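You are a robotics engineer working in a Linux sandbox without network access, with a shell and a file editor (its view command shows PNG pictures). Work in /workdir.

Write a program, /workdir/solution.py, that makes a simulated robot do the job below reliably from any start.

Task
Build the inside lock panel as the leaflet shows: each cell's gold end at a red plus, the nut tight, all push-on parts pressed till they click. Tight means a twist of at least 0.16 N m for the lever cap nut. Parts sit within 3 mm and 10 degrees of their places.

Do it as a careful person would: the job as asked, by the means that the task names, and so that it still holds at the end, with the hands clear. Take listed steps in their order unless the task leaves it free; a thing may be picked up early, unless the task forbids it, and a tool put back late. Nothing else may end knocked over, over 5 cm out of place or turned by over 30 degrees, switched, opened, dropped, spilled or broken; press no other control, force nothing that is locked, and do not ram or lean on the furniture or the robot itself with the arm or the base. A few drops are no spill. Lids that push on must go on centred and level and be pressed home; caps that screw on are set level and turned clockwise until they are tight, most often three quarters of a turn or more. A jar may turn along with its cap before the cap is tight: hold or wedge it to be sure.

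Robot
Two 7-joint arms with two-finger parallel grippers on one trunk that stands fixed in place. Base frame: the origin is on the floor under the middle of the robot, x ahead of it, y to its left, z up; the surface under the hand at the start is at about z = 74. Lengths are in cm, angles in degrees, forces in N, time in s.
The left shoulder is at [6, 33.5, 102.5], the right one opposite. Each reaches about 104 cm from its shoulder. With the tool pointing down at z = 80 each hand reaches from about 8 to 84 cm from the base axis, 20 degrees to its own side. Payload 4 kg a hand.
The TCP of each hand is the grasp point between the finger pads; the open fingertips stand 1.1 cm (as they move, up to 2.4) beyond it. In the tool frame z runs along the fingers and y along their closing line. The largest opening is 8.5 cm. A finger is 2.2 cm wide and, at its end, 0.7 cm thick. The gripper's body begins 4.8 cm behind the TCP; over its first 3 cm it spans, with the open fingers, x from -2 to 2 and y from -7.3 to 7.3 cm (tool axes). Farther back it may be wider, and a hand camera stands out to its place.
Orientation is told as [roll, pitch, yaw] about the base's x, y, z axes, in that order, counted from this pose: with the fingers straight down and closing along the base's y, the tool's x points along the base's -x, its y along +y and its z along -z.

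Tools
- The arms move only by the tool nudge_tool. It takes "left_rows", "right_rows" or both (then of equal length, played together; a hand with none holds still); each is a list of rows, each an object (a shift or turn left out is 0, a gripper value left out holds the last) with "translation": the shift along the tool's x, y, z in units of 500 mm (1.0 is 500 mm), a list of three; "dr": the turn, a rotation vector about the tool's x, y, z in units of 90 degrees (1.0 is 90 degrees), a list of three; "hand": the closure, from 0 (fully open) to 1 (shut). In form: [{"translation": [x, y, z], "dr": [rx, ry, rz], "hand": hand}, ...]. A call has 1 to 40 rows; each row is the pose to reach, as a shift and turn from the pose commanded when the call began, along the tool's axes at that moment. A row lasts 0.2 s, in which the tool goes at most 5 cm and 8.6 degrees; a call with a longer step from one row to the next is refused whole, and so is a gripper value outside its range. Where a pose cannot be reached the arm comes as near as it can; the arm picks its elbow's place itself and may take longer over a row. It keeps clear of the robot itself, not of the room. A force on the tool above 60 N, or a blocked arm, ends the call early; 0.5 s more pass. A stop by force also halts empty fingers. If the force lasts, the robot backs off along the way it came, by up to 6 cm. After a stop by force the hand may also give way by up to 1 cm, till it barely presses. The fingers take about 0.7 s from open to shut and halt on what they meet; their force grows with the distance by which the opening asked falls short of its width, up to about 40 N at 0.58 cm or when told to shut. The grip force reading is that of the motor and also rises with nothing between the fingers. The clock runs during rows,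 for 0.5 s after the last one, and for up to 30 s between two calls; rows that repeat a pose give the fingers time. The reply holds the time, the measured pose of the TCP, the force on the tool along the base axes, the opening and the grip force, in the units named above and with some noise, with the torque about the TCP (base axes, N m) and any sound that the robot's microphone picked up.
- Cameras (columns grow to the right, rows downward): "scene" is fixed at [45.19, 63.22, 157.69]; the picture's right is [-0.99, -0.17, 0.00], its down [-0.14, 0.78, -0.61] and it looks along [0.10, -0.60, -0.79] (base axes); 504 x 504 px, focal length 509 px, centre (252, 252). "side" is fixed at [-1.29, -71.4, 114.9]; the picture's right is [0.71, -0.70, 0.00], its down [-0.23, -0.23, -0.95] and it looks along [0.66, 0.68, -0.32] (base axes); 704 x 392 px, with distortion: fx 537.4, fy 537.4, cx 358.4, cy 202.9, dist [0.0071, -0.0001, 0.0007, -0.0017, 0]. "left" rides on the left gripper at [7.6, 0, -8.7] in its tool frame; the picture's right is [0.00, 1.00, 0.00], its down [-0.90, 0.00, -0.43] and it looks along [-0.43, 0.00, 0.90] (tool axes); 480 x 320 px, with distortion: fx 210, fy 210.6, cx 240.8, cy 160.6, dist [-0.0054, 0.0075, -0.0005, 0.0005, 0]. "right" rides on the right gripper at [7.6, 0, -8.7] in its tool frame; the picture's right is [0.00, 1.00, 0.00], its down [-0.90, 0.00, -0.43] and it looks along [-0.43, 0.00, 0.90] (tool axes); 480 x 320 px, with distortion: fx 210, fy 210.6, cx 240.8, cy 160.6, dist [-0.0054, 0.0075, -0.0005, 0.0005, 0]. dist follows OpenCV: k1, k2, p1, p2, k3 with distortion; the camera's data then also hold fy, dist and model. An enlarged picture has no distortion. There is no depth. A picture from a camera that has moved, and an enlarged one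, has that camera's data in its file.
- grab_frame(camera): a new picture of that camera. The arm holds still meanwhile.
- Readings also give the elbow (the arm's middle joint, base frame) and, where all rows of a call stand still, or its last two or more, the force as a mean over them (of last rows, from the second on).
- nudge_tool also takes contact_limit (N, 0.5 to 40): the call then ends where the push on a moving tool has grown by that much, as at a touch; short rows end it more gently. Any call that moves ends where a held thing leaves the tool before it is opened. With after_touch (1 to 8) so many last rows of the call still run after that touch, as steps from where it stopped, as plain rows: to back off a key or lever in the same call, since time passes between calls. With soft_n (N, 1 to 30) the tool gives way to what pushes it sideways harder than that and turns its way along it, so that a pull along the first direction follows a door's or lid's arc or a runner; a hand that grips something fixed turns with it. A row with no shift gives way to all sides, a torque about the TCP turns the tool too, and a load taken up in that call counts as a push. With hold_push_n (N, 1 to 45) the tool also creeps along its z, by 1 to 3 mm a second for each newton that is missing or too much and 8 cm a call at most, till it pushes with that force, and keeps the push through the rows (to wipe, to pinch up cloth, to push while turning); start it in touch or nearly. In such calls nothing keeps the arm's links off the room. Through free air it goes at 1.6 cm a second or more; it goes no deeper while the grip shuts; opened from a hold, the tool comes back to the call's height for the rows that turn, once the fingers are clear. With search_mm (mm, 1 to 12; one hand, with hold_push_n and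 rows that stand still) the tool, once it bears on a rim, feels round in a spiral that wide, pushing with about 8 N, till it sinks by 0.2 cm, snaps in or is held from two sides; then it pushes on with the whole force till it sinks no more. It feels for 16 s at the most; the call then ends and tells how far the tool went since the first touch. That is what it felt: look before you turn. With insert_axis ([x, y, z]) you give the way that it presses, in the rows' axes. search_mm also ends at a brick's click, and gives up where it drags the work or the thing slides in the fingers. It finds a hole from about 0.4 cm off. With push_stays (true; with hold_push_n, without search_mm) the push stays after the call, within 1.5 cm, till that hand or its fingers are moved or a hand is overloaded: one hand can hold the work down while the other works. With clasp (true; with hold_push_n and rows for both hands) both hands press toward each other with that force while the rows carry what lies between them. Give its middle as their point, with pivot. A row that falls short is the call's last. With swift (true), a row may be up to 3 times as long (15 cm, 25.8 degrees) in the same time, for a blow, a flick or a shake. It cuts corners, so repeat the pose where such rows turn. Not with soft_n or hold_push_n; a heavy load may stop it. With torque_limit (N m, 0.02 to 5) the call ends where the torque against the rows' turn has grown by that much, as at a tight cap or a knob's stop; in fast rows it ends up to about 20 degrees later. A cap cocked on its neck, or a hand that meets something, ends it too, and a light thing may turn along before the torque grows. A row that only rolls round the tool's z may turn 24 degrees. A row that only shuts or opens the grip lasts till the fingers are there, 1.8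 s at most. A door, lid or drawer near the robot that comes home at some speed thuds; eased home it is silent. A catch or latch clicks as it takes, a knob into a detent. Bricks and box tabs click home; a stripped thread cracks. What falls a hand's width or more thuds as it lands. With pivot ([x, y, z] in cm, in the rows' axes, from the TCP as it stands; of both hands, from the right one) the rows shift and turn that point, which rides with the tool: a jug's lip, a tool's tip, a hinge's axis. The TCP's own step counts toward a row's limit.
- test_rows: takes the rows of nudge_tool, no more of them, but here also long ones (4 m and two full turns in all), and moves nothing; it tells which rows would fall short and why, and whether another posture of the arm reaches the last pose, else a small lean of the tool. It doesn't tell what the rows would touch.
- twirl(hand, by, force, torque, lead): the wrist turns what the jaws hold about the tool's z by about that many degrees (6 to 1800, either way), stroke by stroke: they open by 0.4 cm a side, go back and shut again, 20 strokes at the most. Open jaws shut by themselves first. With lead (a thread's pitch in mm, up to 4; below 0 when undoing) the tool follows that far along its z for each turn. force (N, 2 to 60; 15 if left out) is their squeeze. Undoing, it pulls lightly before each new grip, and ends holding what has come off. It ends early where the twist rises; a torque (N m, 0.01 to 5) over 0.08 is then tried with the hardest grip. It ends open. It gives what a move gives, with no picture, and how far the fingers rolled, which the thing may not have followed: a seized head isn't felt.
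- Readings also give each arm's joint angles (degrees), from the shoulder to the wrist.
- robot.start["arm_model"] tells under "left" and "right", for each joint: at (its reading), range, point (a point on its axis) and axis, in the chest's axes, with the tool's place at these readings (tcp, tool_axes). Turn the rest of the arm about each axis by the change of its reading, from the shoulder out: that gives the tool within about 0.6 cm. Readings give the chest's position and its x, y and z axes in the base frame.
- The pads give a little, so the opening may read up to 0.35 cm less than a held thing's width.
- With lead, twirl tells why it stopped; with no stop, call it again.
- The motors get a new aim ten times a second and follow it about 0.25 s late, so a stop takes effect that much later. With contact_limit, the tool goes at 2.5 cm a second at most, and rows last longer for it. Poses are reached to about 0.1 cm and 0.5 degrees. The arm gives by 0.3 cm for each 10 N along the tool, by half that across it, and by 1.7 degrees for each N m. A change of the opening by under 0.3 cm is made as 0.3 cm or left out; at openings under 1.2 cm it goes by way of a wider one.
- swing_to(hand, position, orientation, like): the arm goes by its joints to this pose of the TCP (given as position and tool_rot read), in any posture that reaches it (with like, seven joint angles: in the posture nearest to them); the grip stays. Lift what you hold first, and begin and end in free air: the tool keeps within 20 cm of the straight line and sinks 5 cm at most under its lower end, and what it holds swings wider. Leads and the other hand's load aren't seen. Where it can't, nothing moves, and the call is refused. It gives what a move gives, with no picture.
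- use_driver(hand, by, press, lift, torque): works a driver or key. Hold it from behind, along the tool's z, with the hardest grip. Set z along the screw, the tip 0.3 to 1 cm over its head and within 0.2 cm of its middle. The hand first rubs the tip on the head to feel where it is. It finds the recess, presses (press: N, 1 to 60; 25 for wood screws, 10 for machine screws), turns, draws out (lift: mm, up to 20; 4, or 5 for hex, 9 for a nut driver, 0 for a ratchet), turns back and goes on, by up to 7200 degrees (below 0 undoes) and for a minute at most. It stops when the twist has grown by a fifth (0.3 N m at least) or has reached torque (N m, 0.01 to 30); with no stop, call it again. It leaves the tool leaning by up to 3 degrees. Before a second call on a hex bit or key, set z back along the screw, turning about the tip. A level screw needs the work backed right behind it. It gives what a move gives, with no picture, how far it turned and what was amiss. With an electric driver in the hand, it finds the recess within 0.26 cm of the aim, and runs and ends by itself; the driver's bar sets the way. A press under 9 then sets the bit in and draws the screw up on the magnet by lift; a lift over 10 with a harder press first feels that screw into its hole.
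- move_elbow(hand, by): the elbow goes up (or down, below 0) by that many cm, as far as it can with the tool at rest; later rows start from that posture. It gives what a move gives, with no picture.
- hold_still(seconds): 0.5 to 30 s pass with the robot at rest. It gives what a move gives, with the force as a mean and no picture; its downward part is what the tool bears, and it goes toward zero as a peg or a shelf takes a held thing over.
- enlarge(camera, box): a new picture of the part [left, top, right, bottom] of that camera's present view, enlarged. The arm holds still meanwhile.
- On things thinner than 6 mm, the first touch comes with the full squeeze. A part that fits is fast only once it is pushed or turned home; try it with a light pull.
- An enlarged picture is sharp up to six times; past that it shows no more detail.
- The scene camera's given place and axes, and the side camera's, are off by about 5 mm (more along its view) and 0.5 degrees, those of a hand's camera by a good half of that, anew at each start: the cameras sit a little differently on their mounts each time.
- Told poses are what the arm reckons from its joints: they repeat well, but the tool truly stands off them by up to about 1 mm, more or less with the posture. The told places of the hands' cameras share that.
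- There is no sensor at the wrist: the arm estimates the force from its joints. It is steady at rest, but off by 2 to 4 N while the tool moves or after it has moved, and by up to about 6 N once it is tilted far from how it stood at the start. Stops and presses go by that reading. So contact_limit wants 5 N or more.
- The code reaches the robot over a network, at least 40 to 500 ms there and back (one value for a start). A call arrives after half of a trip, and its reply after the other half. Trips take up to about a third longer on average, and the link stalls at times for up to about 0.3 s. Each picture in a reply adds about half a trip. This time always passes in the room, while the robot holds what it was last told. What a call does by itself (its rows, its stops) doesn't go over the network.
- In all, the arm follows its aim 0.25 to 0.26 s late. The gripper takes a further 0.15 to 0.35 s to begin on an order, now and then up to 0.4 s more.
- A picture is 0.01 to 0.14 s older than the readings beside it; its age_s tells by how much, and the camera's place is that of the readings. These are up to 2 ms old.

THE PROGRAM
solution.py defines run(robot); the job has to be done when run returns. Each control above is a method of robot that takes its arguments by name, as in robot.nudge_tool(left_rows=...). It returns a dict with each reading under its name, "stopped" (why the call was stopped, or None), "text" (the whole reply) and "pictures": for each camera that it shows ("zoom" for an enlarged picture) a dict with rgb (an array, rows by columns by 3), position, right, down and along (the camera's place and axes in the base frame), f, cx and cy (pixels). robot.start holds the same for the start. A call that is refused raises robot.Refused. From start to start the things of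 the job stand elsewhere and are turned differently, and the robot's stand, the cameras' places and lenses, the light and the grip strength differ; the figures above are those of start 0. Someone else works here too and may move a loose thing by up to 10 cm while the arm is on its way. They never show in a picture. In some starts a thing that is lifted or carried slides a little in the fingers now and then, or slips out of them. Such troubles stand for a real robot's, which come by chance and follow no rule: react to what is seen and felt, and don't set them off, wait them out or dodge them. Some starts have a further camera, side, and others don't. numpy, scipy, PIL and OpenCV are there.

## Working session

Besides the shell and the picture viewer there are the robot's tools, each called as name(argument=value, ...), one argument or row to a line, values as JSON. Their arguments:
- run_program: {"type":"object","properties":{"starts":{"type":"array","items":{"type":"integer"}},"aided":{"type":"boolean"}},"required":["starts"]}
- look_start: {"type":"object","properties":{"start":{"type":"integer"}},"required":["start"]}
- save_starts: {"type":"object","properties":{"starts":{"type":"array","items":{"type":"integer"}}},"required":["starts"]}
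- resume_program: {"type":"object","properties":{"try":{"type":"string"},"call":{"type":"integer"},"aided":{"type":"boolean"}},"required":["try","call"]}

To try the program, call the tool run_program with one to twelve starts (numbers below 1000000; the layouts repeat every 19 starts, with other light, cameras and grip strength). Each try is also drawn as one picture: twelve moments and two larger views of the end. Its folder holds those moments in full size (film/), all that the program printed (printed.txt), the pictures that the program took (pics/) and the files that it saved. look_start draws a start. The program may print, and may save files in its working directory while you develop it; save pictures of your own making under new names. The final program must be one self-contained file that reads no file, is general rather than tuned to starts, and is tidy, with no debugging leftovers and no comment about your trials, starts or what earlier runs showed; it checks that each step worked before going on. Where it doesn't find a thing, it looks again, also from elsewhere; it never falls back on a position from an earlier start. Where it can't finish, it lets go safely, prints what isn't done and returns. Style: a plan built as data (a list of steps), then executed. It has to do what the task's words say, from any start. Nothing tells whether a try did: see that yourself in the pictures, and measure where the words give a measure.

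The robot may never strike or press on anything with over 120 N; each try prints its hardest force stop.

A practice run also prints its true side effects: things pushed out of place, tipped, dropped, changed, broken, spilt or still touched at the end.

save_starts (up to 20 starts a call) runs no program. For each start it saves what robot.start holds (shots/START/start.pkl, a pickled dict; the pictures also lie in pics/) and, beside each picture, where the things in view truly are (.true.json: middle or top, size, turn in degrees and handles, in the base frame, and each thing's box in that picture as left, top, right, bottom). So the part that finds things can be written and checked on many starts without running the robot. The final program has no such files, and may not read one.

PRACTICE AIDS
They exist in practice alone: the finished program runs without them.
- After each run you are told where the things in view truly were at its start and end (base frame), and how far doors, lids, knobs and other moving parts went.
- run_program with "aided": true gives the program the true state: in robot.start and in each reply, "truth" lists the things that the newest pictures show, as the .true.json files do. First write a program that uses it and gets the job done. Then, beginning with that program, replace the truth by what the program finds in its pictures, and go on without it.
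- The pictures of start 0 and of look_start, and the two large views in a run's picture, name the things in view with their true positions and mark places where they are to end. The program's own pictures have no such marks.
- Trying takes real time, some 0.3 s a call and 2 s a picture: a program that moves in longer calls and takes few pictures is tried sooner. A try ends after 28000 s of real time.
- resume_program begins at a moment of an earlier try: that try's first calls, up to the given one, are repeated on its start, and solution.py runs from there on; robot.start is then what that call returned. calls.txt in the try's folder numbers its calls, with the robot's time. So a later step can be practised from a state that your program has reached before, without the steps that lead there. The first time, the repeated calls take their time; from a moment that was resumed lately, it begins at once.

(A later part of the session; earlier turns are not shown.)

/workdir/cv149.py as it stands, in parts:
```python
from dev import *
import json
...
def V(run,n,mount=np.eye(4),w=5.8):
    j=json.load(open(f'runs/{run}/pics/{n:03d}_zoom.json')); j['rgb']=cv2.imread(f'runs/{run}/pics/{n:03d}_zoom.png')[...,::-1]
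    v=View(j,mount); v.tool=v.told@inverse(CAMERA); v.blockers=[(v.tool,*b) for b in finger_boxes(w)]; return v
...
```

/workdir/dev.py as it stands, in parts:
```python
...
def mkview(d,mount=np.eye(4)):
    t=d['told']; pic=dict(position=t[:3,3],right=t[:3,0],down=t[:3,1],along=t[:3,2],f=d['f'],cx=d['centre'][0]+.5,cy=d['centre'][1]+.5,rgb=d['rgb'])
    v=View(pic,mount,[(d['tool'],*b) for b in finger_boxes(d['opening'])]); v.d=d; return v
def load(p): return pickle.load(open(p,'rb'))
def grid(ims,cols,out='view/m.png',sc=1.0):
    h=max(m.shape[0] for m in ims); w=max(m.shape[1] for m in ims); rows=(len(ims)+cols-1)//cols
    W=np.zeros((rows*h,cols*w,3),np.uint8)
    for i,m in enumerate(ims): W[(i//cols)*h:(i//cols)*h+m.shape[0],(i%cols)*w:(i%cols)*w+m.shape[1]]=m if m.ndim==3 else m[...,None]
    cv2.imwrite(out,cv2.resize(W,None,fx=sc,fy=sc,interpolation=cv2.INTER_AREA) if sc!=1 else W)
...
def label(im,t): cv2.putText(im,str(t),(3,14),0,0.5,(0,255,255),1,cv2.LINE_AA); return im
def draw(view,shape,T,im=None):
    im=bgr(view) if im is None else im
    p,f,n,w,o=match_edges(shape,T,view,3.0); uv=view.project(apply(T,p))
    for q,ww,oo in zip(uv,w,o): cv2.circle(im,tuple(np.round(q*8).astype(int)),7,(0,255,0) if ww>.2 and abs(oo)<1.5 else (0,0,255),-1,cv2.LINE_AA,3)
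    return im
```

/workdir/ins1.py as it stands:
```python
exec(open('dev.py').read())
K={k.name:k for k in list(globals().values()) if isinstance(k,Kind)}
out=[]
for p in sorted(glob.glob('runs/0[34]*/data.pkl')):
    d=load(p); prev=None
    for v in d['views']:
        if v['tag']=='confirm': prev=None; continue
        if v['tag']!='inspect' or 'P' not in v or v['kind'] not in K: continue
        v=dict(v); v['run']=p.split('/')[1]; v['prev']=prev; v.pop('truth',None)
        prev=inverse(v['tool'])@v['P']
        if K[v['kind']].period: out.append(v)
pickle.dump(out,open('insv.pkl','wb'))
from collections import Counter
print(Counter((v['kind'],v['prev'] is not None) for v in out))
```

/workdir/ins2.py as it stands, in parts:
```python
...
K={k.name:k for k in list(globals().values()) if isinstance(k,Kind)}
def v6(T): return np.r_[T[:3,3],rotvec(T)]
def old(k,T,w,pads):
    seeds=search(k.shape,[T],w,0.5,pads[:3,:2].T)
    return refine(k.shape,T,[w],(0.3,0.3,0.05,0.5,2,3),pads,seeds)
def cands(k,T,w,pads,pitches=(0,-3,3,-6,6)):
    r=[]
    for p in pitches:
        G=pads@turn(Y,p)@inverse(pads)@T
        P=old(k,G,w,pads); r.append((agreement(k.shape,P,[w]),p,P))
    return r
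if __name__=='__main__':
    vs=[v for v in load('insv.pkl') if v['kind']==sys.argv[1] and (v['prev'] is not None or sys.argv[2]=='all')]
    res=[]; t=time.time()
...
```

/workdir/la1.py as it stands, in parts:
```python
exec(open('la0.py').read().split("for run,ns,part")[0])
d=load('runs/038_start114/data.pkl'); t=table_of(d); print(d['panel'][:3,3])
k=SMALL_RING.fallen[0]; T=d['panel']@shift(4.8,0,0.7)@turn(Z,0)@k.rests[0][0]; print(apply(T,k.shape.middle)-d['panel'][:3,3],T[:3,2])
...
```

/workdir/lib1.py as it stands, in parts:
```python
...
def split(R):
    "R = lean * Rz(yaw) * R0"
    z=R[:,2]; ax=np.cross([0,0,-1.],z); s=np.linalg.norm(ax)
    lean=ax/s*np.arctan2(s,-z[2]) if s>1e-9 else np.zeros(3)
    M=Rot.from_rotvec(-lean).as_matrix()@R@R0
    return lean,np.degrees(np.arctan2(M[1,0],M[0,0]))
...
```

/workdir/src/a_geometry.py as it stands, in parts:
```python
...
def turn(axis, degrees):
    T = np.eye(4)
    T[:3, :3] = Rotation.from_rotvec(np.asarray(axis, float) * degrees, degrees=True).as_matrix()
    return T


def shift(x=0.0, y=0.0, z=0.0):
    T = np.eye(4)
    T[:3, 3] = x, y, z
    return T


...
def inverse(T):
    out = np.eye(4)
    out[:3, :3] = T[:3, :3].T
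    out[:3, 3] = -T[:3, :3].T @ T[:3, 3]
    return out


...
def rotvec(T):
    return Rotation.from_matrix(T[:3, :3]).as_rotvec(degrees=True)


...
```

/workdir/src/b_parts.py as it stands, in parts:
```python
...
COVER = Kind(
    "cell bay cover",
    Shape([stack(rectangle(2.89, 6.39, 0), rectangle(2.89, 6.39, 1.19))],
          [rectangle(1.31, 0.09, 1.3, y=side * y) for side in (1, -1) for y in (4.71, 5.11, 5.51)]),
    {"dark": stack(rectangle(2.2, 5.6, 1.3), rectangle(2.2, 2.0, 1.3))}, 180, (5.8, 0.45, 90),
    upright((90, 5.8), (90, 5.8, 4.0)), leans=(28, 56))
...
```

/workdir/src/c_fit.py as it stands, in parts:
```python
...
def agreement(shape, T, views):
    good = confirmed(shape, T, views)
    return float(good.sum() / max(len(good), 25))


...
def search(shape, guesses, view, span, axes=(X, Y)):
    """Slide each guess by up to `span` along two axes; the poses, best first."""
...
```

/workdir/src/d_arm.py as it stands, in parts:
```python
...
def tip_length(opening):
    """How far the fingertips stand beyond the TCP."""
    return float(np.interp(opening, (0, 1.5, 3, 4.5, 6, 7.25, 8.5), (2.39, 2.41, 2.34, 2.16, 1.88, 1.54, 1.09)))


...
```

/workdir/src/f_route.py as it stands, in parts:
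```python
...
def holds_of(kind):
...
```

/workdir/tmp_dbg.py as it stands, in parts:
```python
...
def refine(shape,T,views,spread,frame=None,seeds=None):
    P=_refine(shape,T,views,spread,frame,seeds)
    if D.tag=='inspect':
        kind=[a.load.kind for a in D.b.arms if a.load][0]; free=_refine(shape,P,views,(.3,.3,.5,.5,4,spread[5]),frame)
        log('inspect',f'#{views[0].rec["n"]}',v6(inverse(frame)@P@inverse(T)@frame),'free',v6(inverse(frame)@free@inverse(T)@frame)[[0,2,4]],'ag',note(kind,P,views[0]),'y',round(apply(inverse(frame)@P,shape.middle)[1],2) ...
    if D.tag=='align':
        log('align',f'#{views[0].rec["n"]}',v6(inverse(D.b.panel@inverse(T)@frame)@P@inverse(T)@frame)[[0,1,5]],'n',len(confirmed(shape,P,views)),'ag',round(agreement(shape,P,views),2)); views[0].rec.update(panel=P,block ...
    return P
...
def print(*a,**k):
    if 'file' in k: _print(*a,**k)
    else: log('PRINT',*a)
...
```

```bash
cd /workdir && cat > ins3.py <<'EOF'
exec(open('ins2.py').read().split("if __name__")[0])
import json
vs=load('insv.pkl'); pick={('034_start50',744),('038_start114',378),('041_start4',688),('045_start6',946),('034_start45',887),('033_start40',717)}
ims=[]
for v in vs:
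    if (v['run'],v['n']) in pick:
        k=K[v['kind']]; w=mkview(v,v['mount']); pads=v['tool']@shift(z=tip_length(v['opening'])-.4); T=v['tool']@v['prev']
        r=cands(k,T,w,pads); b=max(r,key=lambda x:x[0]-0.004*abs(x[1]))
        ims+=[label(draw(w,k.shape,r[0][2]),f"{v['run']} old {r[0][0]:.2f}"),label(draw(w,k.shape,b[2]),f"new {b[0]:.2f} {b[1]}")]
grid(ims,4,sc=0.9)
exec(open('cv149.py').read().split("ribs=")[0].replace('from dev import *',''))
h=holds_of(COVER)[0]
for seq in ((437,442,457,475),(514,518)):
  ld=inverse(h.tool)
  for n in seq:
    v=V(run,n,mount); pads=v.tool@shift(z=tip_length(5.8)-0.4); T=v.tool@ld
    r=cands(COVER,T,v,pads); b=max(r,key=lambda x:x[0]-0.004*abs(x[1])); ld=inverse(v.tool)@b[2]; D=ld@h.tool
    print(n,np.round([x[0] for x in r],2),D[:3,3],rotvec(D))
EOF
./py ins3.py
```

```text
[9, 12, 14, 16, 19, 21]
[53.96 -5.03 73.99] [0.83 1.   1.   0.92 0.96] [-0.22  0.26 -0.3 ] [-0.43 -0.18 -0.24]
437 [0.97 0.68 0.61 0.65 0.36] [-0.08  0.04 -0.04] [ 0.11 -0.27  0.11]
442 [0.6  0.55 0.76 0.56 0.53] [0.03 0.17 0.  ] [0.1  3.18 0.42]
457 [0.72 0.68 0.52 0.69 0.41] [0.03 0.12 0.03] [0.38 2.42 0.82]
475 [0.67 0.63 0.56 0.52 0.44] [0.02 0.11 0.06] [0.47 2.25 0.85]
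514 [0.42 0.67 0.34 0.76 0.41] [ 0.31 -0.05 -0.08] [-0.2  -4.99 -0.45]
518 [0.89 0.59 0.68 0.51 0.58] [ 0.34  0.01 -0.25] [-0.26 -3.57  0.16]
```

View /workdir/view/m.png

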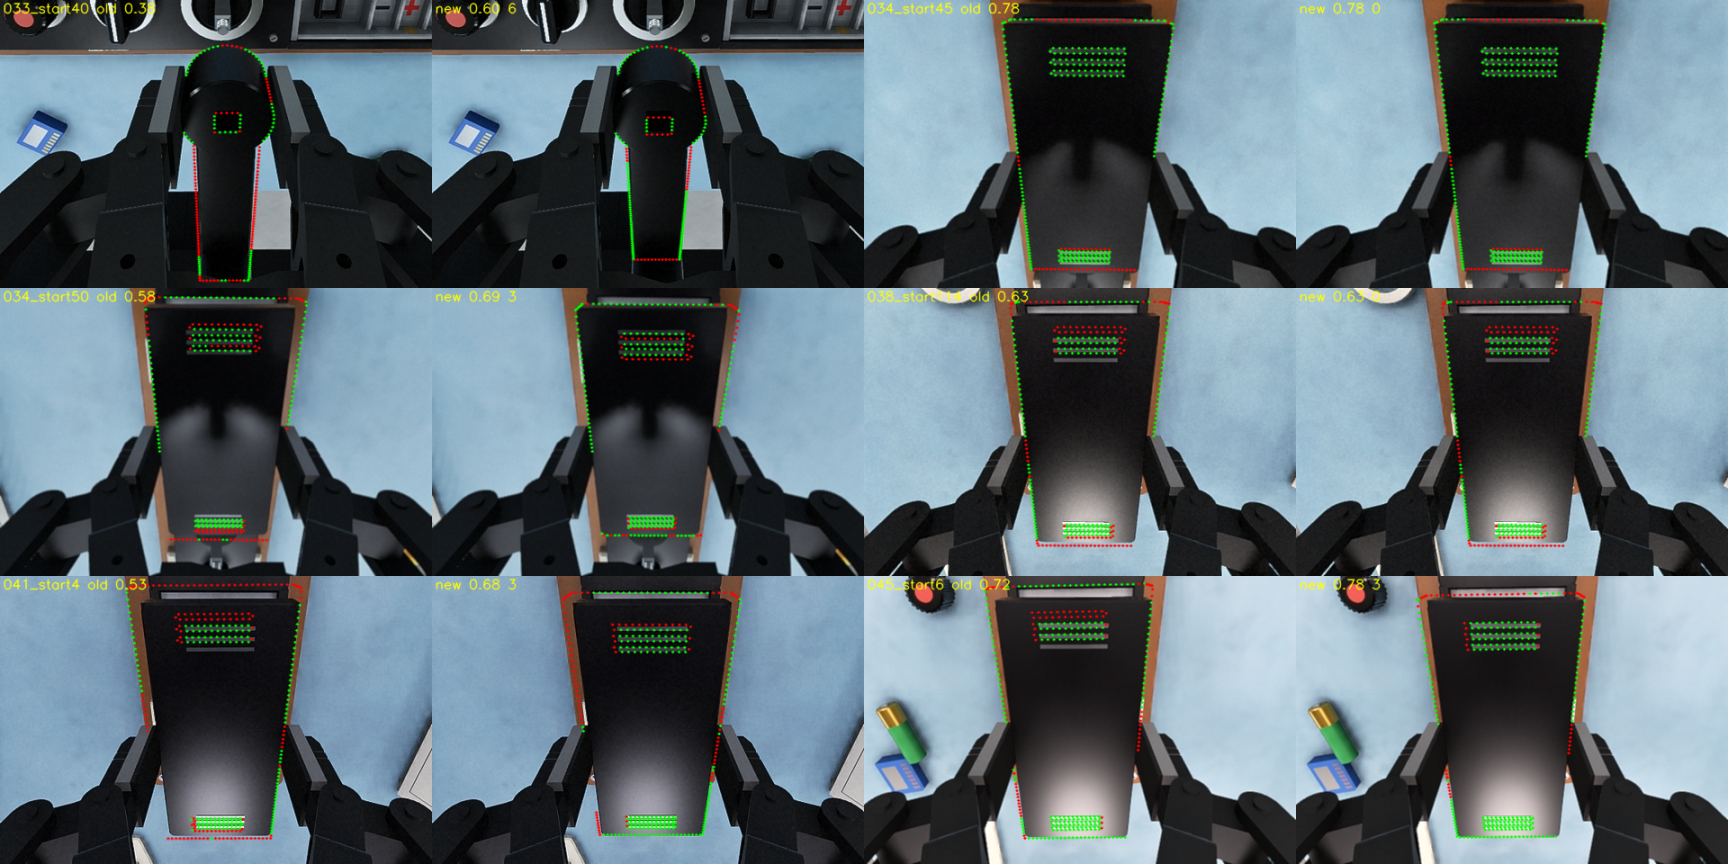

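```bash
cd /workdir && cat > ins4.py <<'EOF'
exec(open('ins2.py').read().split("if __name__")[0])
def wide(k,T,w,pads,n=4):
    guesses=[pads@shift(z=z)@turn(Y,p)@inverse(pads)@T for z in (0,0.3,0.6) for p in (0,-3,3,-6,6)]
    seeds=search(k.shape,guesses,w,0.5,pads[:3,:2].T)[:n]
    r=[refine(k.shape,T,[w],(0.3,0.3,0.3,0.5,4,3),pads,[s]) for s in seeds]
    return [(agreement(k.shape,P,[w]),P) for P in r]
if __name__=='__main__':
  vs=load('insv.pkl'); pick={('034_start50',744),('038_start114',378),('041_start4',688),('045_start6',946),('034_start45',887),('033_start40',717)}
  ims=[]
  for v in vs:
    if (v['run'],v['n']) in pick:
        k=K[v['kind']]; w=mkview(v,v['mount']); pads=v['tool']@shift(z=tip_length(v['opening'])-.4); T=v['tool']@v['prev']
        P0=old(k,T,w,pads); r=wide(k,T,w,pads); a,P=max(r,key=lambda x:x[0])
        print(v['run'],np.round([x[0] for x in r],2),v6(inverse(pads)@P@inverse(T)@pads))
        ims+=[label(draw(w,k.shape,P0),f"{v['run']} old"),label(draw(w,k.shape,P),f"new {a:.2f}")]
  grid(ims,4,sc=0.9)
  exec(open('cv149.py').read().split("ribs=")[0].replace('from dev import *',''))
  h=holds_of(COVER)[0]
  for seq in ((437,442,457,475),(514,518)):
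    ld=inverse(h.tool)
    for n in seq:
      v=V(run,n,mount); pads=v.tool@shift(z=tip_length(5.8)-0.4); T=v.tool@ld
      r=wide(COVER,T,v,pads); a,P=max(r,key=lambda x:x[0]); ld=inverse(v.tool)@P; D=ld@h.tool
      print(n,np.round([x[0] for x in r],2),D[:3,3],rotvec(D))
EOF
./py ins4.py
```

```text
033_start40 [0.66 0.67 0.64 0.67] [-0.25  0.03  0.25 -0.03  4.    0.53]
034_start45 [0.78 0.82 0.61 0.78] [ 0.1   0.14  0.1  -0.09 -1.51 -0.4 ]
034_start50 [0.6  0.96 0.85 0.68] [ 0.15 -0.04  0.52 -0.03  0.15 -0.49]
038_start114 [0.95 0.82 0.72 0.61] [-0.05  0.2   0.51 -0.17  0.01  0.41]
041_start4 [0.98 0.84 0.84 0.45] [ 0.05  0.13  0.57  0.07  0.55 -0.3 ]
045_start6 [0.98 0.98 0.72 0.68] [-0.15 -0.05  0.44 -0.03 -0.17  0.52]
[9, 12, 14, 16, 19, 21]
[53.96 -5.03 73.99] [0.83 1.   1.   0.92 0.96] [-0.22  0.26 -0.3 ] [-0.43 -0.18 -0.24]
437 [0.97 0.61 0.68 0.62] [-0.08  0.04 -0.05] [ 0.1  -0.23  0.1 ]
442 [0.97 0.97 0.79 0.68] [-0.09  0.04  0.47] [ 0.05 -0.1  -0.15]
457 [0.96 0.84 0.96 0.83] [-0.08  0.04  0.46] [ 0.19 -0.55 -0.22]
475 [0.91 0.76 0.75 0.91] [-0.09  0.03  0.46] [ 0.18 -0.56 -0.15]
514 [0.99 0.7  0.45 0.68] [ 0.34  0.03 -0.35] [-0.14 -2.67  0.3 ]
518 [0.98 0.79 0.7  0.77] [ 0.34  0.03 -0.35] [-0.23 -2.74  0.25]
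```

View /workdir/view/m.png

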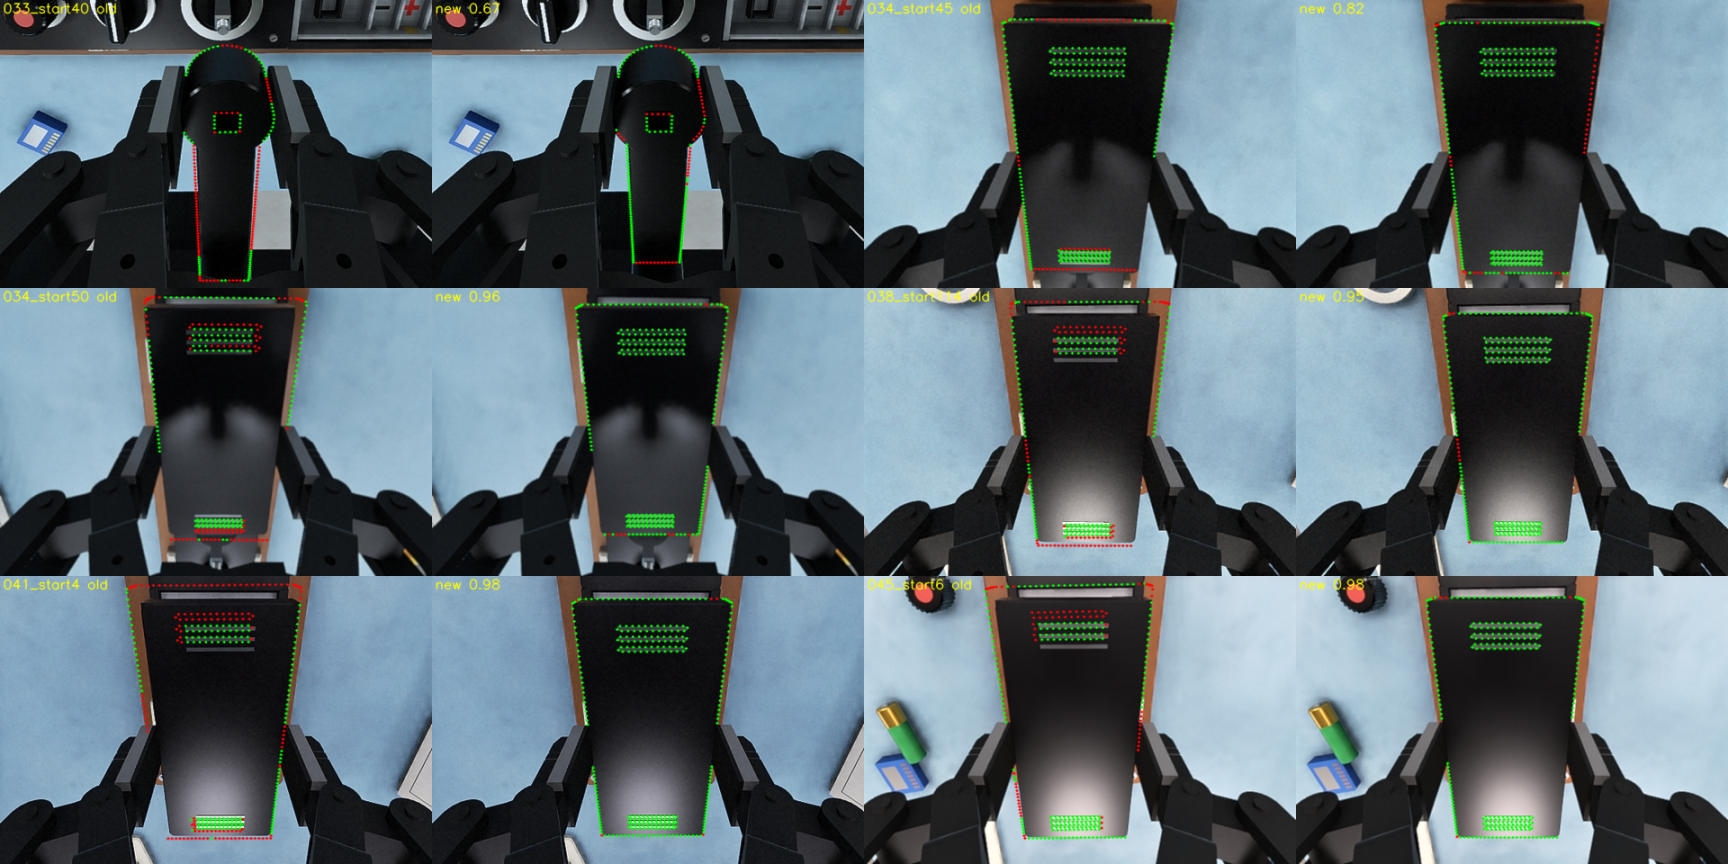

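```bash
cd /workdir && sed -i 's/if K\[v\[.kind.\]\].period: out.append(v)/out.append(v)/' ins1.py && ./py ins1.py && cat > ins5.py <<'EOF'
exec(open('ins2.py').read().split("if __name__")[0])
def fitone(k,T,w,pads,z,p,sz):
    G=pads@shift(z=z)@turn(Y,p)@inverse(pads)@T
    seeds=search(k.shape,[G],w,0.5,pads[:3,:2].T)
    P=refine(k.shape,G,[w],(0.3,0.3,sz,0.5,2,3 if k.period else 0),pads,seeds)
    return agreement(k.shape,P,[w]),v6(inverse(pads)@P@inverse(T)@pads)
vs=[v for v in load('insv.pkl') if v['prev'] is not None]
half=int(sys.argv[1]); res=[]
for v in vs[half::2]:
    k=K[v['kind']]; w=mkview(v,v['mount']); pads=v['tool']@shift(z=tip_length(v['opening'])-.4); T=v['tool']@v['prev']
    r={'old':fitone(k,T,w,pads,0,0,0.05)}
    for z in (0,0.3,0.6): r[z]=fitone(k,T,w,pads,z,0,0.2)
    res.append((v['run'],v['n'],v['kind'],r))
pickle.dump(res,open(f'ins5_{half}.pkl','wb'))
EOF
time (./py ins5.py 0 & ./py ins5.py 1; wait)
cat > ins6.py <<'EOF'
import pickle,numpy as np
from collections import defaultdict
np.set_printoptions(precision=2,suppress=True,linewidth=200)
res=sorted(pickle.load(open('ins5_0.pkl','rb'))+pickle.load(open('ins5_1.pkl','rb')),key=lambda r:r[:2])
by=defaultdict(list)
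for r in res: by[r[2]].append(r)
for k,rs in by.items():
    z=np.array([r[3][0][1][2] for r in rs]); a=np.array([r[3]['old'][0] for r in rs])
    print('==',k,len(rs),'ag pct',np.percentile(a,[2,10,50]),'free z pct',np.percentile(z,[2,10,50,90,98]))
    for run,n,_,r in rs:
        b=max((r[z] for z in (0,0.3,0.6)),key=lambda x:x[0])
        if b[0]>r['old'][0]+0.07 and abs(b[1][2])>0.15: print('   ',run,n,'old',round(r['old'][0],2),r['old'][1][[0,2,4]],'new',round(b[0],2),b[1][[0,2,4]])
EOF
./py ins6.py
```

```text
Counter({('cell', False): 397, ('cell', True): 303, ('radio module', False): 189, ('radio module', True): 145, ('cell bay cover', False): 114, ('paddle lever', False): 107, ('cell bay cover', True): 81, ('privacy button', False): 72, ('small trim ring', False): 70, ('turn piece', False): 70, ('large trim ring', False): 68, ('medium trim ring', False): 65, ('lamp lens', False): 64, ('paddle lever', True): 62, ('lever cap nut', False): 49, ('turn piece', True): 45, ('privacy button', True): 44, ('lamp lens', True): 43, ('large trim ring', True): 41, ('small trim ring', True): 41, ('medium trim ring', True): 39, ('lever cap nut', True): 37})
== radio module 145 ag pct [0.65 0.75 0.82] free z pct [-0.11 -0.05  0.01  0.11  0.17]
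    030_start19 125 old 0.73 [ 0.1   0.   -0.19] new 0.82 [-0.03  0.16 -1.5 ]
    030_start24 78 old 0.81 [-0.11  0.04 -0.44] new 0.92 [-0.18  0.16  0.49]
    030_start25 98 old 0.75 [-0.07 -0.   -0.13] new 0.85 [-0.22  0.16 -1.38]
    030_start26 78 old 0.81 [-0.15  0.06  0.03] new 0.92 [-0.2   0.15  1.23]
    030_start27 121 old 0.88 [ 0.06  0.02 -0.27] new 0.95 [-0.06  0.16 -1.33]
    030_start28 105 old 0.74 [ 0.12 -0.01 -0.14] new 0.83 [-0.04  0.17 -1.25]
    031_start29 108 old 0.47 [0.02 0.08 2.05] new 0.85 [-0.14  0.41 -3.38]
    031_start33 100 old 0.83 [ 0.05 -0.02 -0.73] new 0.96 [-0.04  0.18 -1.02]
    031_start34 101 old 0.77 [ 0.04  0.01 -1.23] new 0.88 [-0.08  0.16 -0.83]
    031_start37 101 old 0.8 [ 0.06 -0.01 -0.63] new 0.88 [-0.01  0.18 -1.21]
    034_start45 80 old 0.79 [ 0.09  0.04 -0.01] new 0.92 [0.02 0.16 0.64]
    034_start55 412 old 0.84 [ 0.03 -0.01 -0.56] new 0.98 [-0.04  0.19 -1.29]
    035_start45 156 old 0.65 [ 0.14 -0.01 -0.04] new 0.91 [ 0.33 -0.38 -0.35]
    035_start50 102 old 0.75 [-0.2   0.11 -1.24] new 0.94 [-0.33  0.3  -0.44]
    038_start114 127 old 0.75 [0.3  0.03 0.36] new 0.89 [-0.    0.38 -1.63]
    039_start12 309 old 0.84 [ 0.1   0.1  -0.55] new 0.95 [ 0.06  0.16 -0.96]
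    041_start15 244 old 0.76 [-0.01 -0.01 -0.68] new 0.85 [-0.08  0.21 -1.48]
    041_start8 152 old 0.79 [-0.02  0.09  0.01] new 0.92 [-0.07  0.16 -0.44]
== cell 303 ag pct [0.69 0.75 0.86] free z pct [-0.15 -0.12 -0.05  0.02  0.1 ]
    031_start35 236 old 0.65 [ 0.13 -0.01  0.31] new 0.83 [ 0.02  0.18 -1.98]
    036_start27 134 old 0.66 [0.08 0.01 1.34] new 0.83 [ 0.    0.15 -0.35]
    039_start10 285 old 0.89 [ 0.09  0.05 -1.41] new 0.96 [-0.02  0.23  0.13]
    041_start8 526 old 0.73 [-0.02  0.05 -1.9 ] new 0.94 [0.02 0.29 2.09]
    045_start12 611 old 0.88 [0.05 0.02 0.39] new 0.95 [-0.1   0.2   0.24]
== cell bay cover 81 ag pct [0.49 0.53 0.91] free z pct [-0.11 -0.06 -0.02  0.06  0.14]
    034_start50 679 old 0.68 [-0.03  0.05  0.02] new 0.89 [-0.14  0.41 -1.21]
    034_start50 689 old 0.69 [-0.02  0.02  0.18] new 0.91 [-0.14  0.38 -0.95]
    034_start50 744 old 0.58 [ 0.45 -0.06  0.11] new 0.96 [0.15 0.52 0.13]
    034_start50 757 old 0.55 [-0.31 -0.07  0.68] new 0.8 [-0.47  0.67  0.95]
    038_start114 378 old 0.63 [ 0.45 -0.04 -0.33] new 0.95 [-0.05  0.51 -0.02]
    040_start3 262 old 0.51 [ 0.06 -0.03  0.27] new 0.83 [-0.49  0.5   2.37]
    041_start4 688 old 0.53 [ 0.62 -0.05  1.04] new 0.98 [0.05 0.57 0.54]
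    041_start4 716 old 0.73 [ 0.1   0.04 -0.39] new 0.83 [-0.6   0.62 -0.97]
    045_start6 729 old 0.77 [0.2  0.08 0.44] new 0.88 [ 0.22  0.36 -0.6 ]
    045_start6 946 old 0.72 [0.33 0.04 0.08] new 0.98 [-0.15  0.44 -0.16]
    045_start6 960 old 0.62 [ 0.03 -0.01  0.35] new 0.89 [-0.48  0.51  0.5 ]
== large trim ring 41 ag pct [0.78 0.85 0.9 ] free z pct [-0.07 -0.04  0.    0.04  0.09]
== medium trim ring 39 ag pct [0.76 0.88 0.93] free z pct [-0.18 -0.07 -0.01  0.04  0.07]
    030_start24 470 old 0.64 [-0.35 -0.08 -3.8 ] new 0.9 [-0.09 -0.45 -0.56]
== small trim ring 41 ag pct [0.71 0.77 0.96] free z pct [-0.15 -0.1  -0.01  0.04  0.09]
== lamp lens 43 ag pct [0.78 0.81 0.92] free z pct [-0.03 -0.    0.05  0.14  0.2 ]
    030_start21 492 old 0.81 [-0.04  0.03  0.25] new 0.92 [-0.14  0.16  0.31]
    030_start25 488 old 0.82 [-0.09  0.02  0.61] new 0.92 [-0.22  0.19  0.46]
    030_start27 522 old 0.78 [-0.    0.02 -0.07] new 0.97 [-0.16  0.2  -1.43]
    036_start27 515 old 0.77 [ 0.02  0.02 -0.13] new 0.98 [-0.16  0.23 -1.56]
    036_start33 512 old 0.78 [-0.18  0.08 -1.78] new 0.89 [-0.24  0.16 -1.51]
    038_start122 541 old 0.88 [-0.02  0.04 -0.77] new 0.96 [-0.13  0.2  -1.3 ]
    041_start15 1143 old 0.82 [0.02 0.05 0.23] new 0.92 [-0.05  0.15  0.37]
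== privacy button 44 ag pct [0.63 0.73 0.77] free z pct [-0.09 -0.02  0.04  0.09  0.12]
    030_start21 533 old 0.43 [-0.35 -0.02 -0.3 ] new 0.78 [-0.55  0.73  0.88]
== turn piece 45 ag pct [0.79 0.84 0.9 ] free z pct [-0.05 -0.01  0.03  0.07  0.11]
    041_start1 1825 old 0.83 [0.14 0.01 0.2 ] new 0.94 [-0.09  0.44  1.75]
== paddle lever 62 ag pct [0.41 0.58 0.8 ] free z pct [-0.11 -0.06 -0.02  0.06  0.24]
    030_start21 649 old 0.73 [-0.11  0.06  1.35] new 0.85 [-0.21  0.23  0.26]
    033_start40 697 old 0.5 [0.04 0.   0.03] new 0.65 [-0.32  0.28 -0.67]
    033_start40 717 old 0.38 [-0.12  0.    0.27] new 0.62 [-0.47  0.63  0.72]
    033_start40 759 old 0.37 [0.02 0.01 0.21] new 0.58 [-0.27  0.56  0.82]
    033_start40 884 old 0.51 [ 0.12  0.01 -0.62] new 0.75 [-0.43  0.59 -2.5 ]
    039_start12 2107 old 0.56 [-0.02  0.04  3.09] new 0.7 [-0.28  0.6   0.76]
    040_start6 1647 old 0.55 [-0.02  0.03 -0.61] new 0.68 [-0.52  0.42 -1.91]
    046_start3 613 old 0.61 [ 0.16 -0.04 -0.09] new 0.81 [ 0.19 -0.32  3.02]
== lever cap nut 37 ag pct [0.78 0.84 0.9 ] free z pct [-0.03 -0.01  0.07  0.13  0.17]
    030_start19 716 old 0.89 [-0.08  0.01 -0.96] new 1.0 [-0.22  0.23 -0.42]
    030_start20 661 old 0.9 [-0.1   0.01  0.23] new 0.98 [-0.26  0.27  0.26]
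    030_start21 700 old 0.9 [0.08 0.01 0.45] new 0.98 [-0.22  0.41 -1.41]
    030_start24 757 old 0.85 [-0.13  0.02 -1.12] new 0.97 [-0.22  0.25  1.12]
    030_start28 754 old 0.84 [-0.03  0.03 -1.1 ] new 0.99 [-0.14  0.26  0.22]
    031_start23 692 old 0.87 [-0.14  0.02 -1.35] new 0.99 [-0.26  0.3   0.64]
    031_start29 719 old 0.88 [0.02 0.02 0.5 ] new 0.98 [-0.23  0.37 -0.35]
    031_start31 683 old 0.89 [-0.13  0.02 -1.72] new 1.0 [-0.17  0.15  0.4 ]
    031_start33 673 old 0.9 [-0.14  0.02 -1.92] new 0.98 [-0.21  0.2   0.22]
    031_start37 737 old 0.83 [ 0.06 -0.01  0.3 ] new 1.0 [-0.21  0.29 -0.46]
    033_start55 978 old 0.9 [-0.16 -0.   -0.15] new 0.97 [-0.32  0.26  0.14]
    039_start10 1859 old 0.9 [-0.12  0.01 -1.62] new 1.0 [-0.26  0.29  0.04]
    039_start11 1928 old 0.88 [0.   0.   0.24] new 0.98 [-0.19  0.3  -0.42]
    041_start4 1908 old 0.92 [-0.05  0.01 -0.36] new 1.0 [-0.24  0.22 -0.68]
    044_start3 2206 old 0.9 [ 0.05 -0.   -0.58] new 0.99 [-0.09  0.23 -0.13]
real	1m4.163s
user	1m55.298s
sys	0m3.527s
```

```bash
cd /workdir && cat > ins7.py <<'EOF'
exec(open('ins2.py').read().split("if __name__")[0])
def fitone(k,T,w,pads,z,sz):
    G=shift(*z*pads[:3,2])@T
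    seeds=search(k.shape,[G],w,0.5,pads[:3,:2].T)
    P=refine(k.shape,G,[w],(0.3,0.3,sz,0.5,2,3 if k.period else 0),pads,seeds)
    return agreement(k.shape,P,[w]),v6(inverse(pads)@P@inverse(T)@pads),P
vs=load('insv.pkl')
half=int(sys.argv[1]); res=[]
for v in vs[half::2]:
    k=K[v['kind']]; w=mkview(v,v['mount']); pads=v['tool']@shift(z=tip_length(v['opening'])-.4); T=v['tool']@v['prev'] if v['prev'] is not None else v['P']
    r={z:fitone(k,T,w,pads,z,0.05) for z in (0,0.3,0.6,-0.3)}
    res.append((v['run'],v['n'],v['kind'],r,k.shape.size,v['prev'] is not None))
pickle.dump(res,open(f'ins7_{half}.pkl','wb'))
EOF
time (./py ins7.py 0 & ./py ins7.py 1; wait)
cat > ins8.py <<'EOF'
import pickle,numpy as np,sys
from collections import defaultdict
np.set_printoptions(precision=2,suppress=True,linewidth=200)
res=sorted(pickle.load(open('ins7_0.pkl','rb'))+pickle.load(open('ins7_1.pkl','rb')),key=lambda r:r[:2])
by=defaultdict(list); c=float(sys.argv[1])
for r in res: by[r[2]].append(r)
for k,rs in by.items():
    gain=np.array([max(r[3][z][0] for z in (0.3,0.6,-0.3))-r[3][0][0] for r in rs])
    print('==',k,len(rs),'size',round(rs[0][4],1),'margin',round(c/rs[0][4],2),'gain pct',np.percentile(gain,[10,50,75,90,95]))
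    for run,n,_,r,size,prev in rs:
        z=max(r,key=lambda z:r[z][0]-c/size*bool(z))
        if z: print('   ',run[:11],n,int(prev),'old',round(r[0][0],2),r[0][1][[0,4]],'new',round(r[z][0],2),r[z][1][[0,2,4]])
EOF
./py ins8.py 0.8
```

```text
== radio module 334 size 3.4 margin 0.24 gain pct [-0.04  0.    0.04  0.09  0.11]
    031_start29 108 1 old 0.47 [0.02 2.05] new 0.85 [-0.16  0.47 -4.81]
== cell 700 size 4.9 margin 0.16 gain pct [-0.12 -0.    0.03  0.07  0.09]
    031_start35 236 1 old 0.65 [0.13 0.31] new 0.83 [-0.04  0.27 -3.17]
    041_start8 526 1 old 0.73 [-0.02 -1.9 ] new 0.94 [0.03 0.28 2.1 ]
== cell bay cover 195 size 12.8 margin 0.06 gain pct [-0.26 -0.15 -0.08  0.04  0.22]
    031_start23 376 1 old 0.75 [0.04 0.01] new 0.86 [ 0.15 -0.32  0.73]
    034_start45 834 0 old 0.36 [-0.5   1.42] new 0.46 [-0.18  0.29  0.75]
    034_start50 679 1 old 0.68 [-0.03  0.02] new 0.91 [-0.13  0.37 -0.98]
    034_start50 689 1 old 0.69 [-0.02  0.18] new 0.91 [-0.13  0.36 -0.82]
    034_start50 744 1 old 0.58 [0.45 0.11] new 0.96 [0.14 0.54 0.04]
    034_start50 757 1 old 0.55 [-0.31  0.68] new 0.8 [-0.46  0.65  1.06]
    038_start11 378 1 old 0.63 [ 0.45 -0.33] new 0.96 [-0.06  0.53 -0.14]
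    039_start12 941 0 old 0.79 [-0.02 -2.27] new 0.87 [-0.22  0.3  -2.16]
    040_start3 258 0 old 0.49 [0.01 0.22] new 0.73 [-0.51  0.56  2.59]
    040_start3 262 1 old 0.51 [0.06 0.27] new 0.82 [-0.48  0.53  2.5 ]
    040_start3 384 0 old 0.82 [-0.   -0.01] new 0.93 [ 0.02 -0.13 -0.48]
    040_start3 388 1 old 0.76 [-0.04  0.02] new 0.85 [ 0.04 -0.26  0.46]
    041_start4 688 1 old 0.53 [0.62 1.04] new 0.98 [0.05 0.58 0.51]
    041_start4 716 1 old 0.73 [ 0.1  -0.39] new 0.83 [-0.6   0.62 -0.94]
    044_start3 576 0 old 0.57 [0.   0.43] new 0.78 [ 0.12 -0.32  4.3 ]
    045_start6 946 1 old 0.72 [0.33 0.08] new 0.98 [-0.14  0.41  0.  ]
    045_start6 960 1 old 0.62 [0.03 0.35] new 0.89 [-0.48  0.53  0.42]
== large trim ring 109 size 4.7 margin 0.17 gain pct [-0.14 -0.07 -0.04 -0.    0.03]
== medium trim ring 104 size 3.7 margin 0.22 gain pct [-0.14 -0.07 -0.04  0.    0.02]
    030_start24 470 1 old 0.64 [-0.35 -3.8 ] new 0.89 [-0.13 -0.39 -1.1 ]
== small trim ring 111 size 3.0 margin 0.27 gain pct [-0.12 -0.04 -0.02 -0.    0.02]
== lamp lens 107 size 1.4 margin 0.58 gain pct [-0.06  0.01  0.04  0.09  0.14]
== privacy button 116 size 2.2 margin 0.36 gain pct [-0.12 -0.05 -0.    0.02  0.03]
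== turn piece 115 size 2.7 margin 0.29 gain pct [-0.14 -0.04 -0.02  0.02  0.04]
== paddle lever 169 size 11.8 margin 0.07 gain pct [-0.15 -0.08 -0.03  0.07  0.14]
    030_start21 646 0 old 0.67 [-0.01  0.38] new 0.77 [-0.14  0.3  -1.95]
    030_start21 649 1 old 0.73 [-0.11  1.35] new 0.85 [-0.24  0.28  0.13]
    033_start40 697 1 old 0.5 [0.04 0.03] new 0.64 [-0.32  0.3  -0.86]
    033_start40 714 0 old 0.57 [-0.02  0.6 ] new 0.68 [-0.37  0.6   0.57]
    033_start40 717 1 old 0.38 [-0.12  0.27] new 0.64 [-0.46  0.6   0.83]
    033_start40 756 0 old 0.47 [-0.01  0.31] new 0.61 [-0.31  0.61  0.86]
    033_start40 759 1 old 0.37 [0.02 0.21] new 0.6 [-0.29  0.61  0.75]
    033_start40 880 0 old 0.54 [-0.03 -1.84] new 0.8 [-0.59  0.6  -2.75]
    033_start40 884 1 old 0.51 [ 0.12 -0.62] new 0.75 [-0.44  0.6  -2.48]
    039_start12 2104 0 old 0.49 [-0.01  0.15] new 0.65 [-0.31  0.61  1.  ]
    039_start12 2107 1 old 0.56 [-0.02  3.09] new 0.72 [-0.28  0.6   0.74]
    040_start6 1643 0 old 0.6 [-0.04 -0.21] new 0.71 [-0.68  0.58 -2.78]
    040_start6 1647 1 old 0.55 [-0.02 -0.61] new 0.66 [-0.47  0.34 -1.59]
    041_start4 1733 0 old 0.68 [0.01 0.08] new 0.75 [-0.38  0.25  0.6 ]
    041_start8 2045 0 old 0.82 [0.01 0.2 ] new 0.9 [ 0.26 -0.27 -0.99]
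    046_start3 609 0 old 0.6 [ 0.06 -0.21] new 0.78 [ 0.1  -0.33  3.01]
    046_start3 613 1 old 0.61 [ 0.16 -0.09] new 0.82 [ 0.19 -0.32  3.02]
== lever cap nut 86 size 2.6 margin 0.31 gain pct [-0.03  0.05  0.08  0.1   0.11]
real	2m23.241s
user	4m26.664s
sys	0m7.096s
```

```bash
cd /workdir && cat > ins9.py <<'EOF'
exec(open('ins2.py').read().split("if __name__")[0])
vs=load('insv.pkl'); pick={('033_start40',697),('033_start40',717),('033_start40',884),('039_start12',2107),('040_start6',1647),('041_start4',1733)}
ims=[]
for v in vs:
    if (v['run'],v['n']) in pick:
        k=K[v['kind']]; w=mkview(v,v['mount']); pads=v['tool']@shift(z=tip_length(v['opening'])-.4); T=v['tool']@v['prev'] if v['prev'] is not None else v['P']
        r=[]
        for z in (-0.3,0,0.3,0.6,0.9):
            for p in (-9,-6,-3,0,3,6,9):
                G=pads@shift(z=z)@turn(Y,p)@inverse(pads)@T; P=old(k,G,w,pads); r.append((agreement(k.shape,P,[w]),P))
        print(v['run'],v['n'],'opening',v['opening'],v6(inverse(v['tool'])@T)); print(np.array([x[0] for x in r]).reshape(5,7))
        a,P=max(r,key=lambda x:x[0]); print(v6(inverse(pads)@P@inverse(T)@pads))
        b=np.ascontiguousarray(((w.rgb/255)**0.5*255).astype(np.uint8)[:,:,::-1])
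        ims+=[label(b.copy(),f"{v['run']} {v['n']}"),label(draw(w,k.shape,P,b),f"new {a:.2f}")]
grid(ims,4,sc=0.95)
EOF
./py ins9.py; grep -n -i "trouble\|DONE paddle\|#69[0-9]\|#7[01][0-9]" runs/033_start40/log.txt | tail -30 | cut -c1-200
```

```text
033_start40 697 opening 2.39 [ -4.38  -0.04   2.55  -0.77 179.82   0.02]
[[0.3  0.53 0.45 0.45 0.49 0.55 0.46]
 [0.33 0.58 0.46 0.5  0.6  0.6  0.45]
 [0.49 0.4  0.62 0.64 0.57 0.43 0.41]
 [0.62 0.75 0.7  0.6  0.47 0.49 0.4 ]
 [0.49 0.64 0.6  0.61 0.53 0.37 0.27]]
[-0.3   0.08  0.61 -0.16 -5.44 -0.78]
033_start40 717 opening 3.2 [   0.     -0.08    2.83 -179.87    0.99    3.95]
[[0.4  0.44 0.4  0.35 0.47 0.52 0.45]
 [0.43 0.53 0.53 0.38 0.59 0.6  0.58]
 [0.36 0.35 0.38 0.5  0.66 0.63 0.61]
 [0.29 0.34 0.42 0.64 0.65 0.6  0.56]
 [0.49 0.44 0.58 0.62 0.63 0.57 0.57]]
[-0.28  0.04  0.29 -0.03  3.66  0.55]
033_start40 884 opening 3.2 [ -0.02   0.04   2.88  -0.18 179.55   0.02]
[[0.55 0.49 0.46 0.47 0.51 0.45 0.47]
 [0.6  0.64 0.56 0.51 0.52 0.55 0.57]
 [0.67 0.7  0.68 0.69 0.54 0.53 0.54]
 [0.67 0.72 0.76 0.75 0.53 0.41 0.45]
 [0.58 0.71 0.64 0.66 0.64 0.52 0.45]]
[-0.44 -0.05  0.59  0.   -3.17 -0.5 ]
039_start12 2107 opening 3.21 [  0.08   0.02   2.89 179.81   1.39  -6.29]
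[[0.45 0.35 0.41 0.44 0.45 0.5  0.42]
 [0.51 0.48 0.51 0.56 0.59 0.58 0.57]
 [0.41 0.48 0.61 0.64 0.66 0.64 0.58]
 [0.46 0.61 0.71 0.72 0.65 0.6  0.54]
 [0.54 0.55 0.55 0.62 0.59 0.58 0.44]]
[-0.28  0.03  0.6  -0.    0.74 -0.35]
040_start6 1647 opening 3.28 [   1.49    0.08    2.71 -175.63    1.17   38.51]
[[0.41 0.25 0.43 0.45 0.48 0.47 0.43]
 [0.37 0.42 0.55 0.55 0.5  0.51 0.46]
 [0.39 0.47 0.59 0.66 0.51 0.5  0.41]
 [0.45 0.5  0.65 0.6  0.59 0.6  0.53]
 [0.42 0.49 0.7  0.66 0.65 0.58 0.46]]
[-0.76 -0.05  0.88 -0.01 -3.13 -0.86]
041_start4 1733 opening 2.41 [  -3.64   -0.07    3.85    0.22 -164.92    0.06]
[[0.4  0.51 0.62 0.61 0.52 0.5  0.28]
 [0.38 0.47 0.69 0.68 0.62 0.49 0.34]
 [0.49 0.42 0.51 0.75 0.74 0.5  0.41]
 [0.46 0.53 0.55 0.47 0.49 0.59 0.54]
 [0.5  0.49 0.5  0.4  0.39 0.36 0.3 ]]
[-0.38  0.    0.25 -0.01  0.6  -0.03]
443: 1259.2       confirm #711 [-0.01  0.01  0.  ] 0.7
444: 1260.7     #712 nudge r {} tip [  5.91 -27.52   0.48] F [0.3, -0.6, 1.3] w 3.2 
445: 1262.1       inspect #714 [-0.02 -0.08  0.03  0.09  2.52 -0.63] free [-0.12  0.21  2.4 ] ag 0.54 y -0.03
447: 1262.1   INSERT #714
448: 1269.9       inspect #717 [-0.12  0.03  0.   -0.04  0.27  0.62] free [-0.18  0.12  0.07] ag 0.38 y -0.05
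449: 1269.9     inspect TROUBLE the paddle lever has shifted in the fingers
450: 1269.9   insert TROUBLE the paddle lever has shifted in the fingers
451: 1269.9   PRINT Trouble: the paddle lever has shifted in the fingers.
452: 1269.9   RECOVER #717
461: 1303.9     confirm TROUBLE the paddle lever is not where it was seen
462: 1303.9   pick TROUBLE the paddle lever is not where it was seen
463: 1303.9   PRINT Trouble: the paddle lever is not where it was seen.
480: 1336.0     inspect TROUBLE the paddle lever has shifted in the fingers
481: 1336.0   insert TROUBLE the paddle lever has shifted in the fingers
482: 1336.0   PRINT Trouble: the paddle lever has shifted in the fingers.
497: 1392.4     confirm TROUBLE the paddle lever is not where it was seen
498: 1392.4   pick TROUBLE the paddle lever is not where it was seen
499: 1392.4   PRINT Trouble: the paddle lever is not where it was seen.
509: 1419.7   pick TROUBLE the fingers did not get round the paddle lever
510: 1419.7   PRINT Trouble: the fingers did not get round the paddle lever.
518: 1444.5     confirm TROUBLE the paddle lever is not where it was seen
519: 1444.5   pick TROUBLE the paddle lever is not where it was seen
520: 1444.5   PRINT Trouble: the paddle lever is not where it was seen.
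530: 1475.2     confirm TROUBLE the paddle lever is not where it was seen
531: 1475.2   pick TROUBLE the paddle lever is not where it was seen
532: 1475.2   PRINT Trouble: the paddle lever is not where it was seen.
568: 1584.1 DONE paddle lever
593: 1671.7   pick TROUBLE the fingers did not get round the lever cap nut
594: 1671.7   PRINT Trouble: the fingers did not get round the lever cap nut.
616: 1746.4   PRINT Trouble: injected drop.
```

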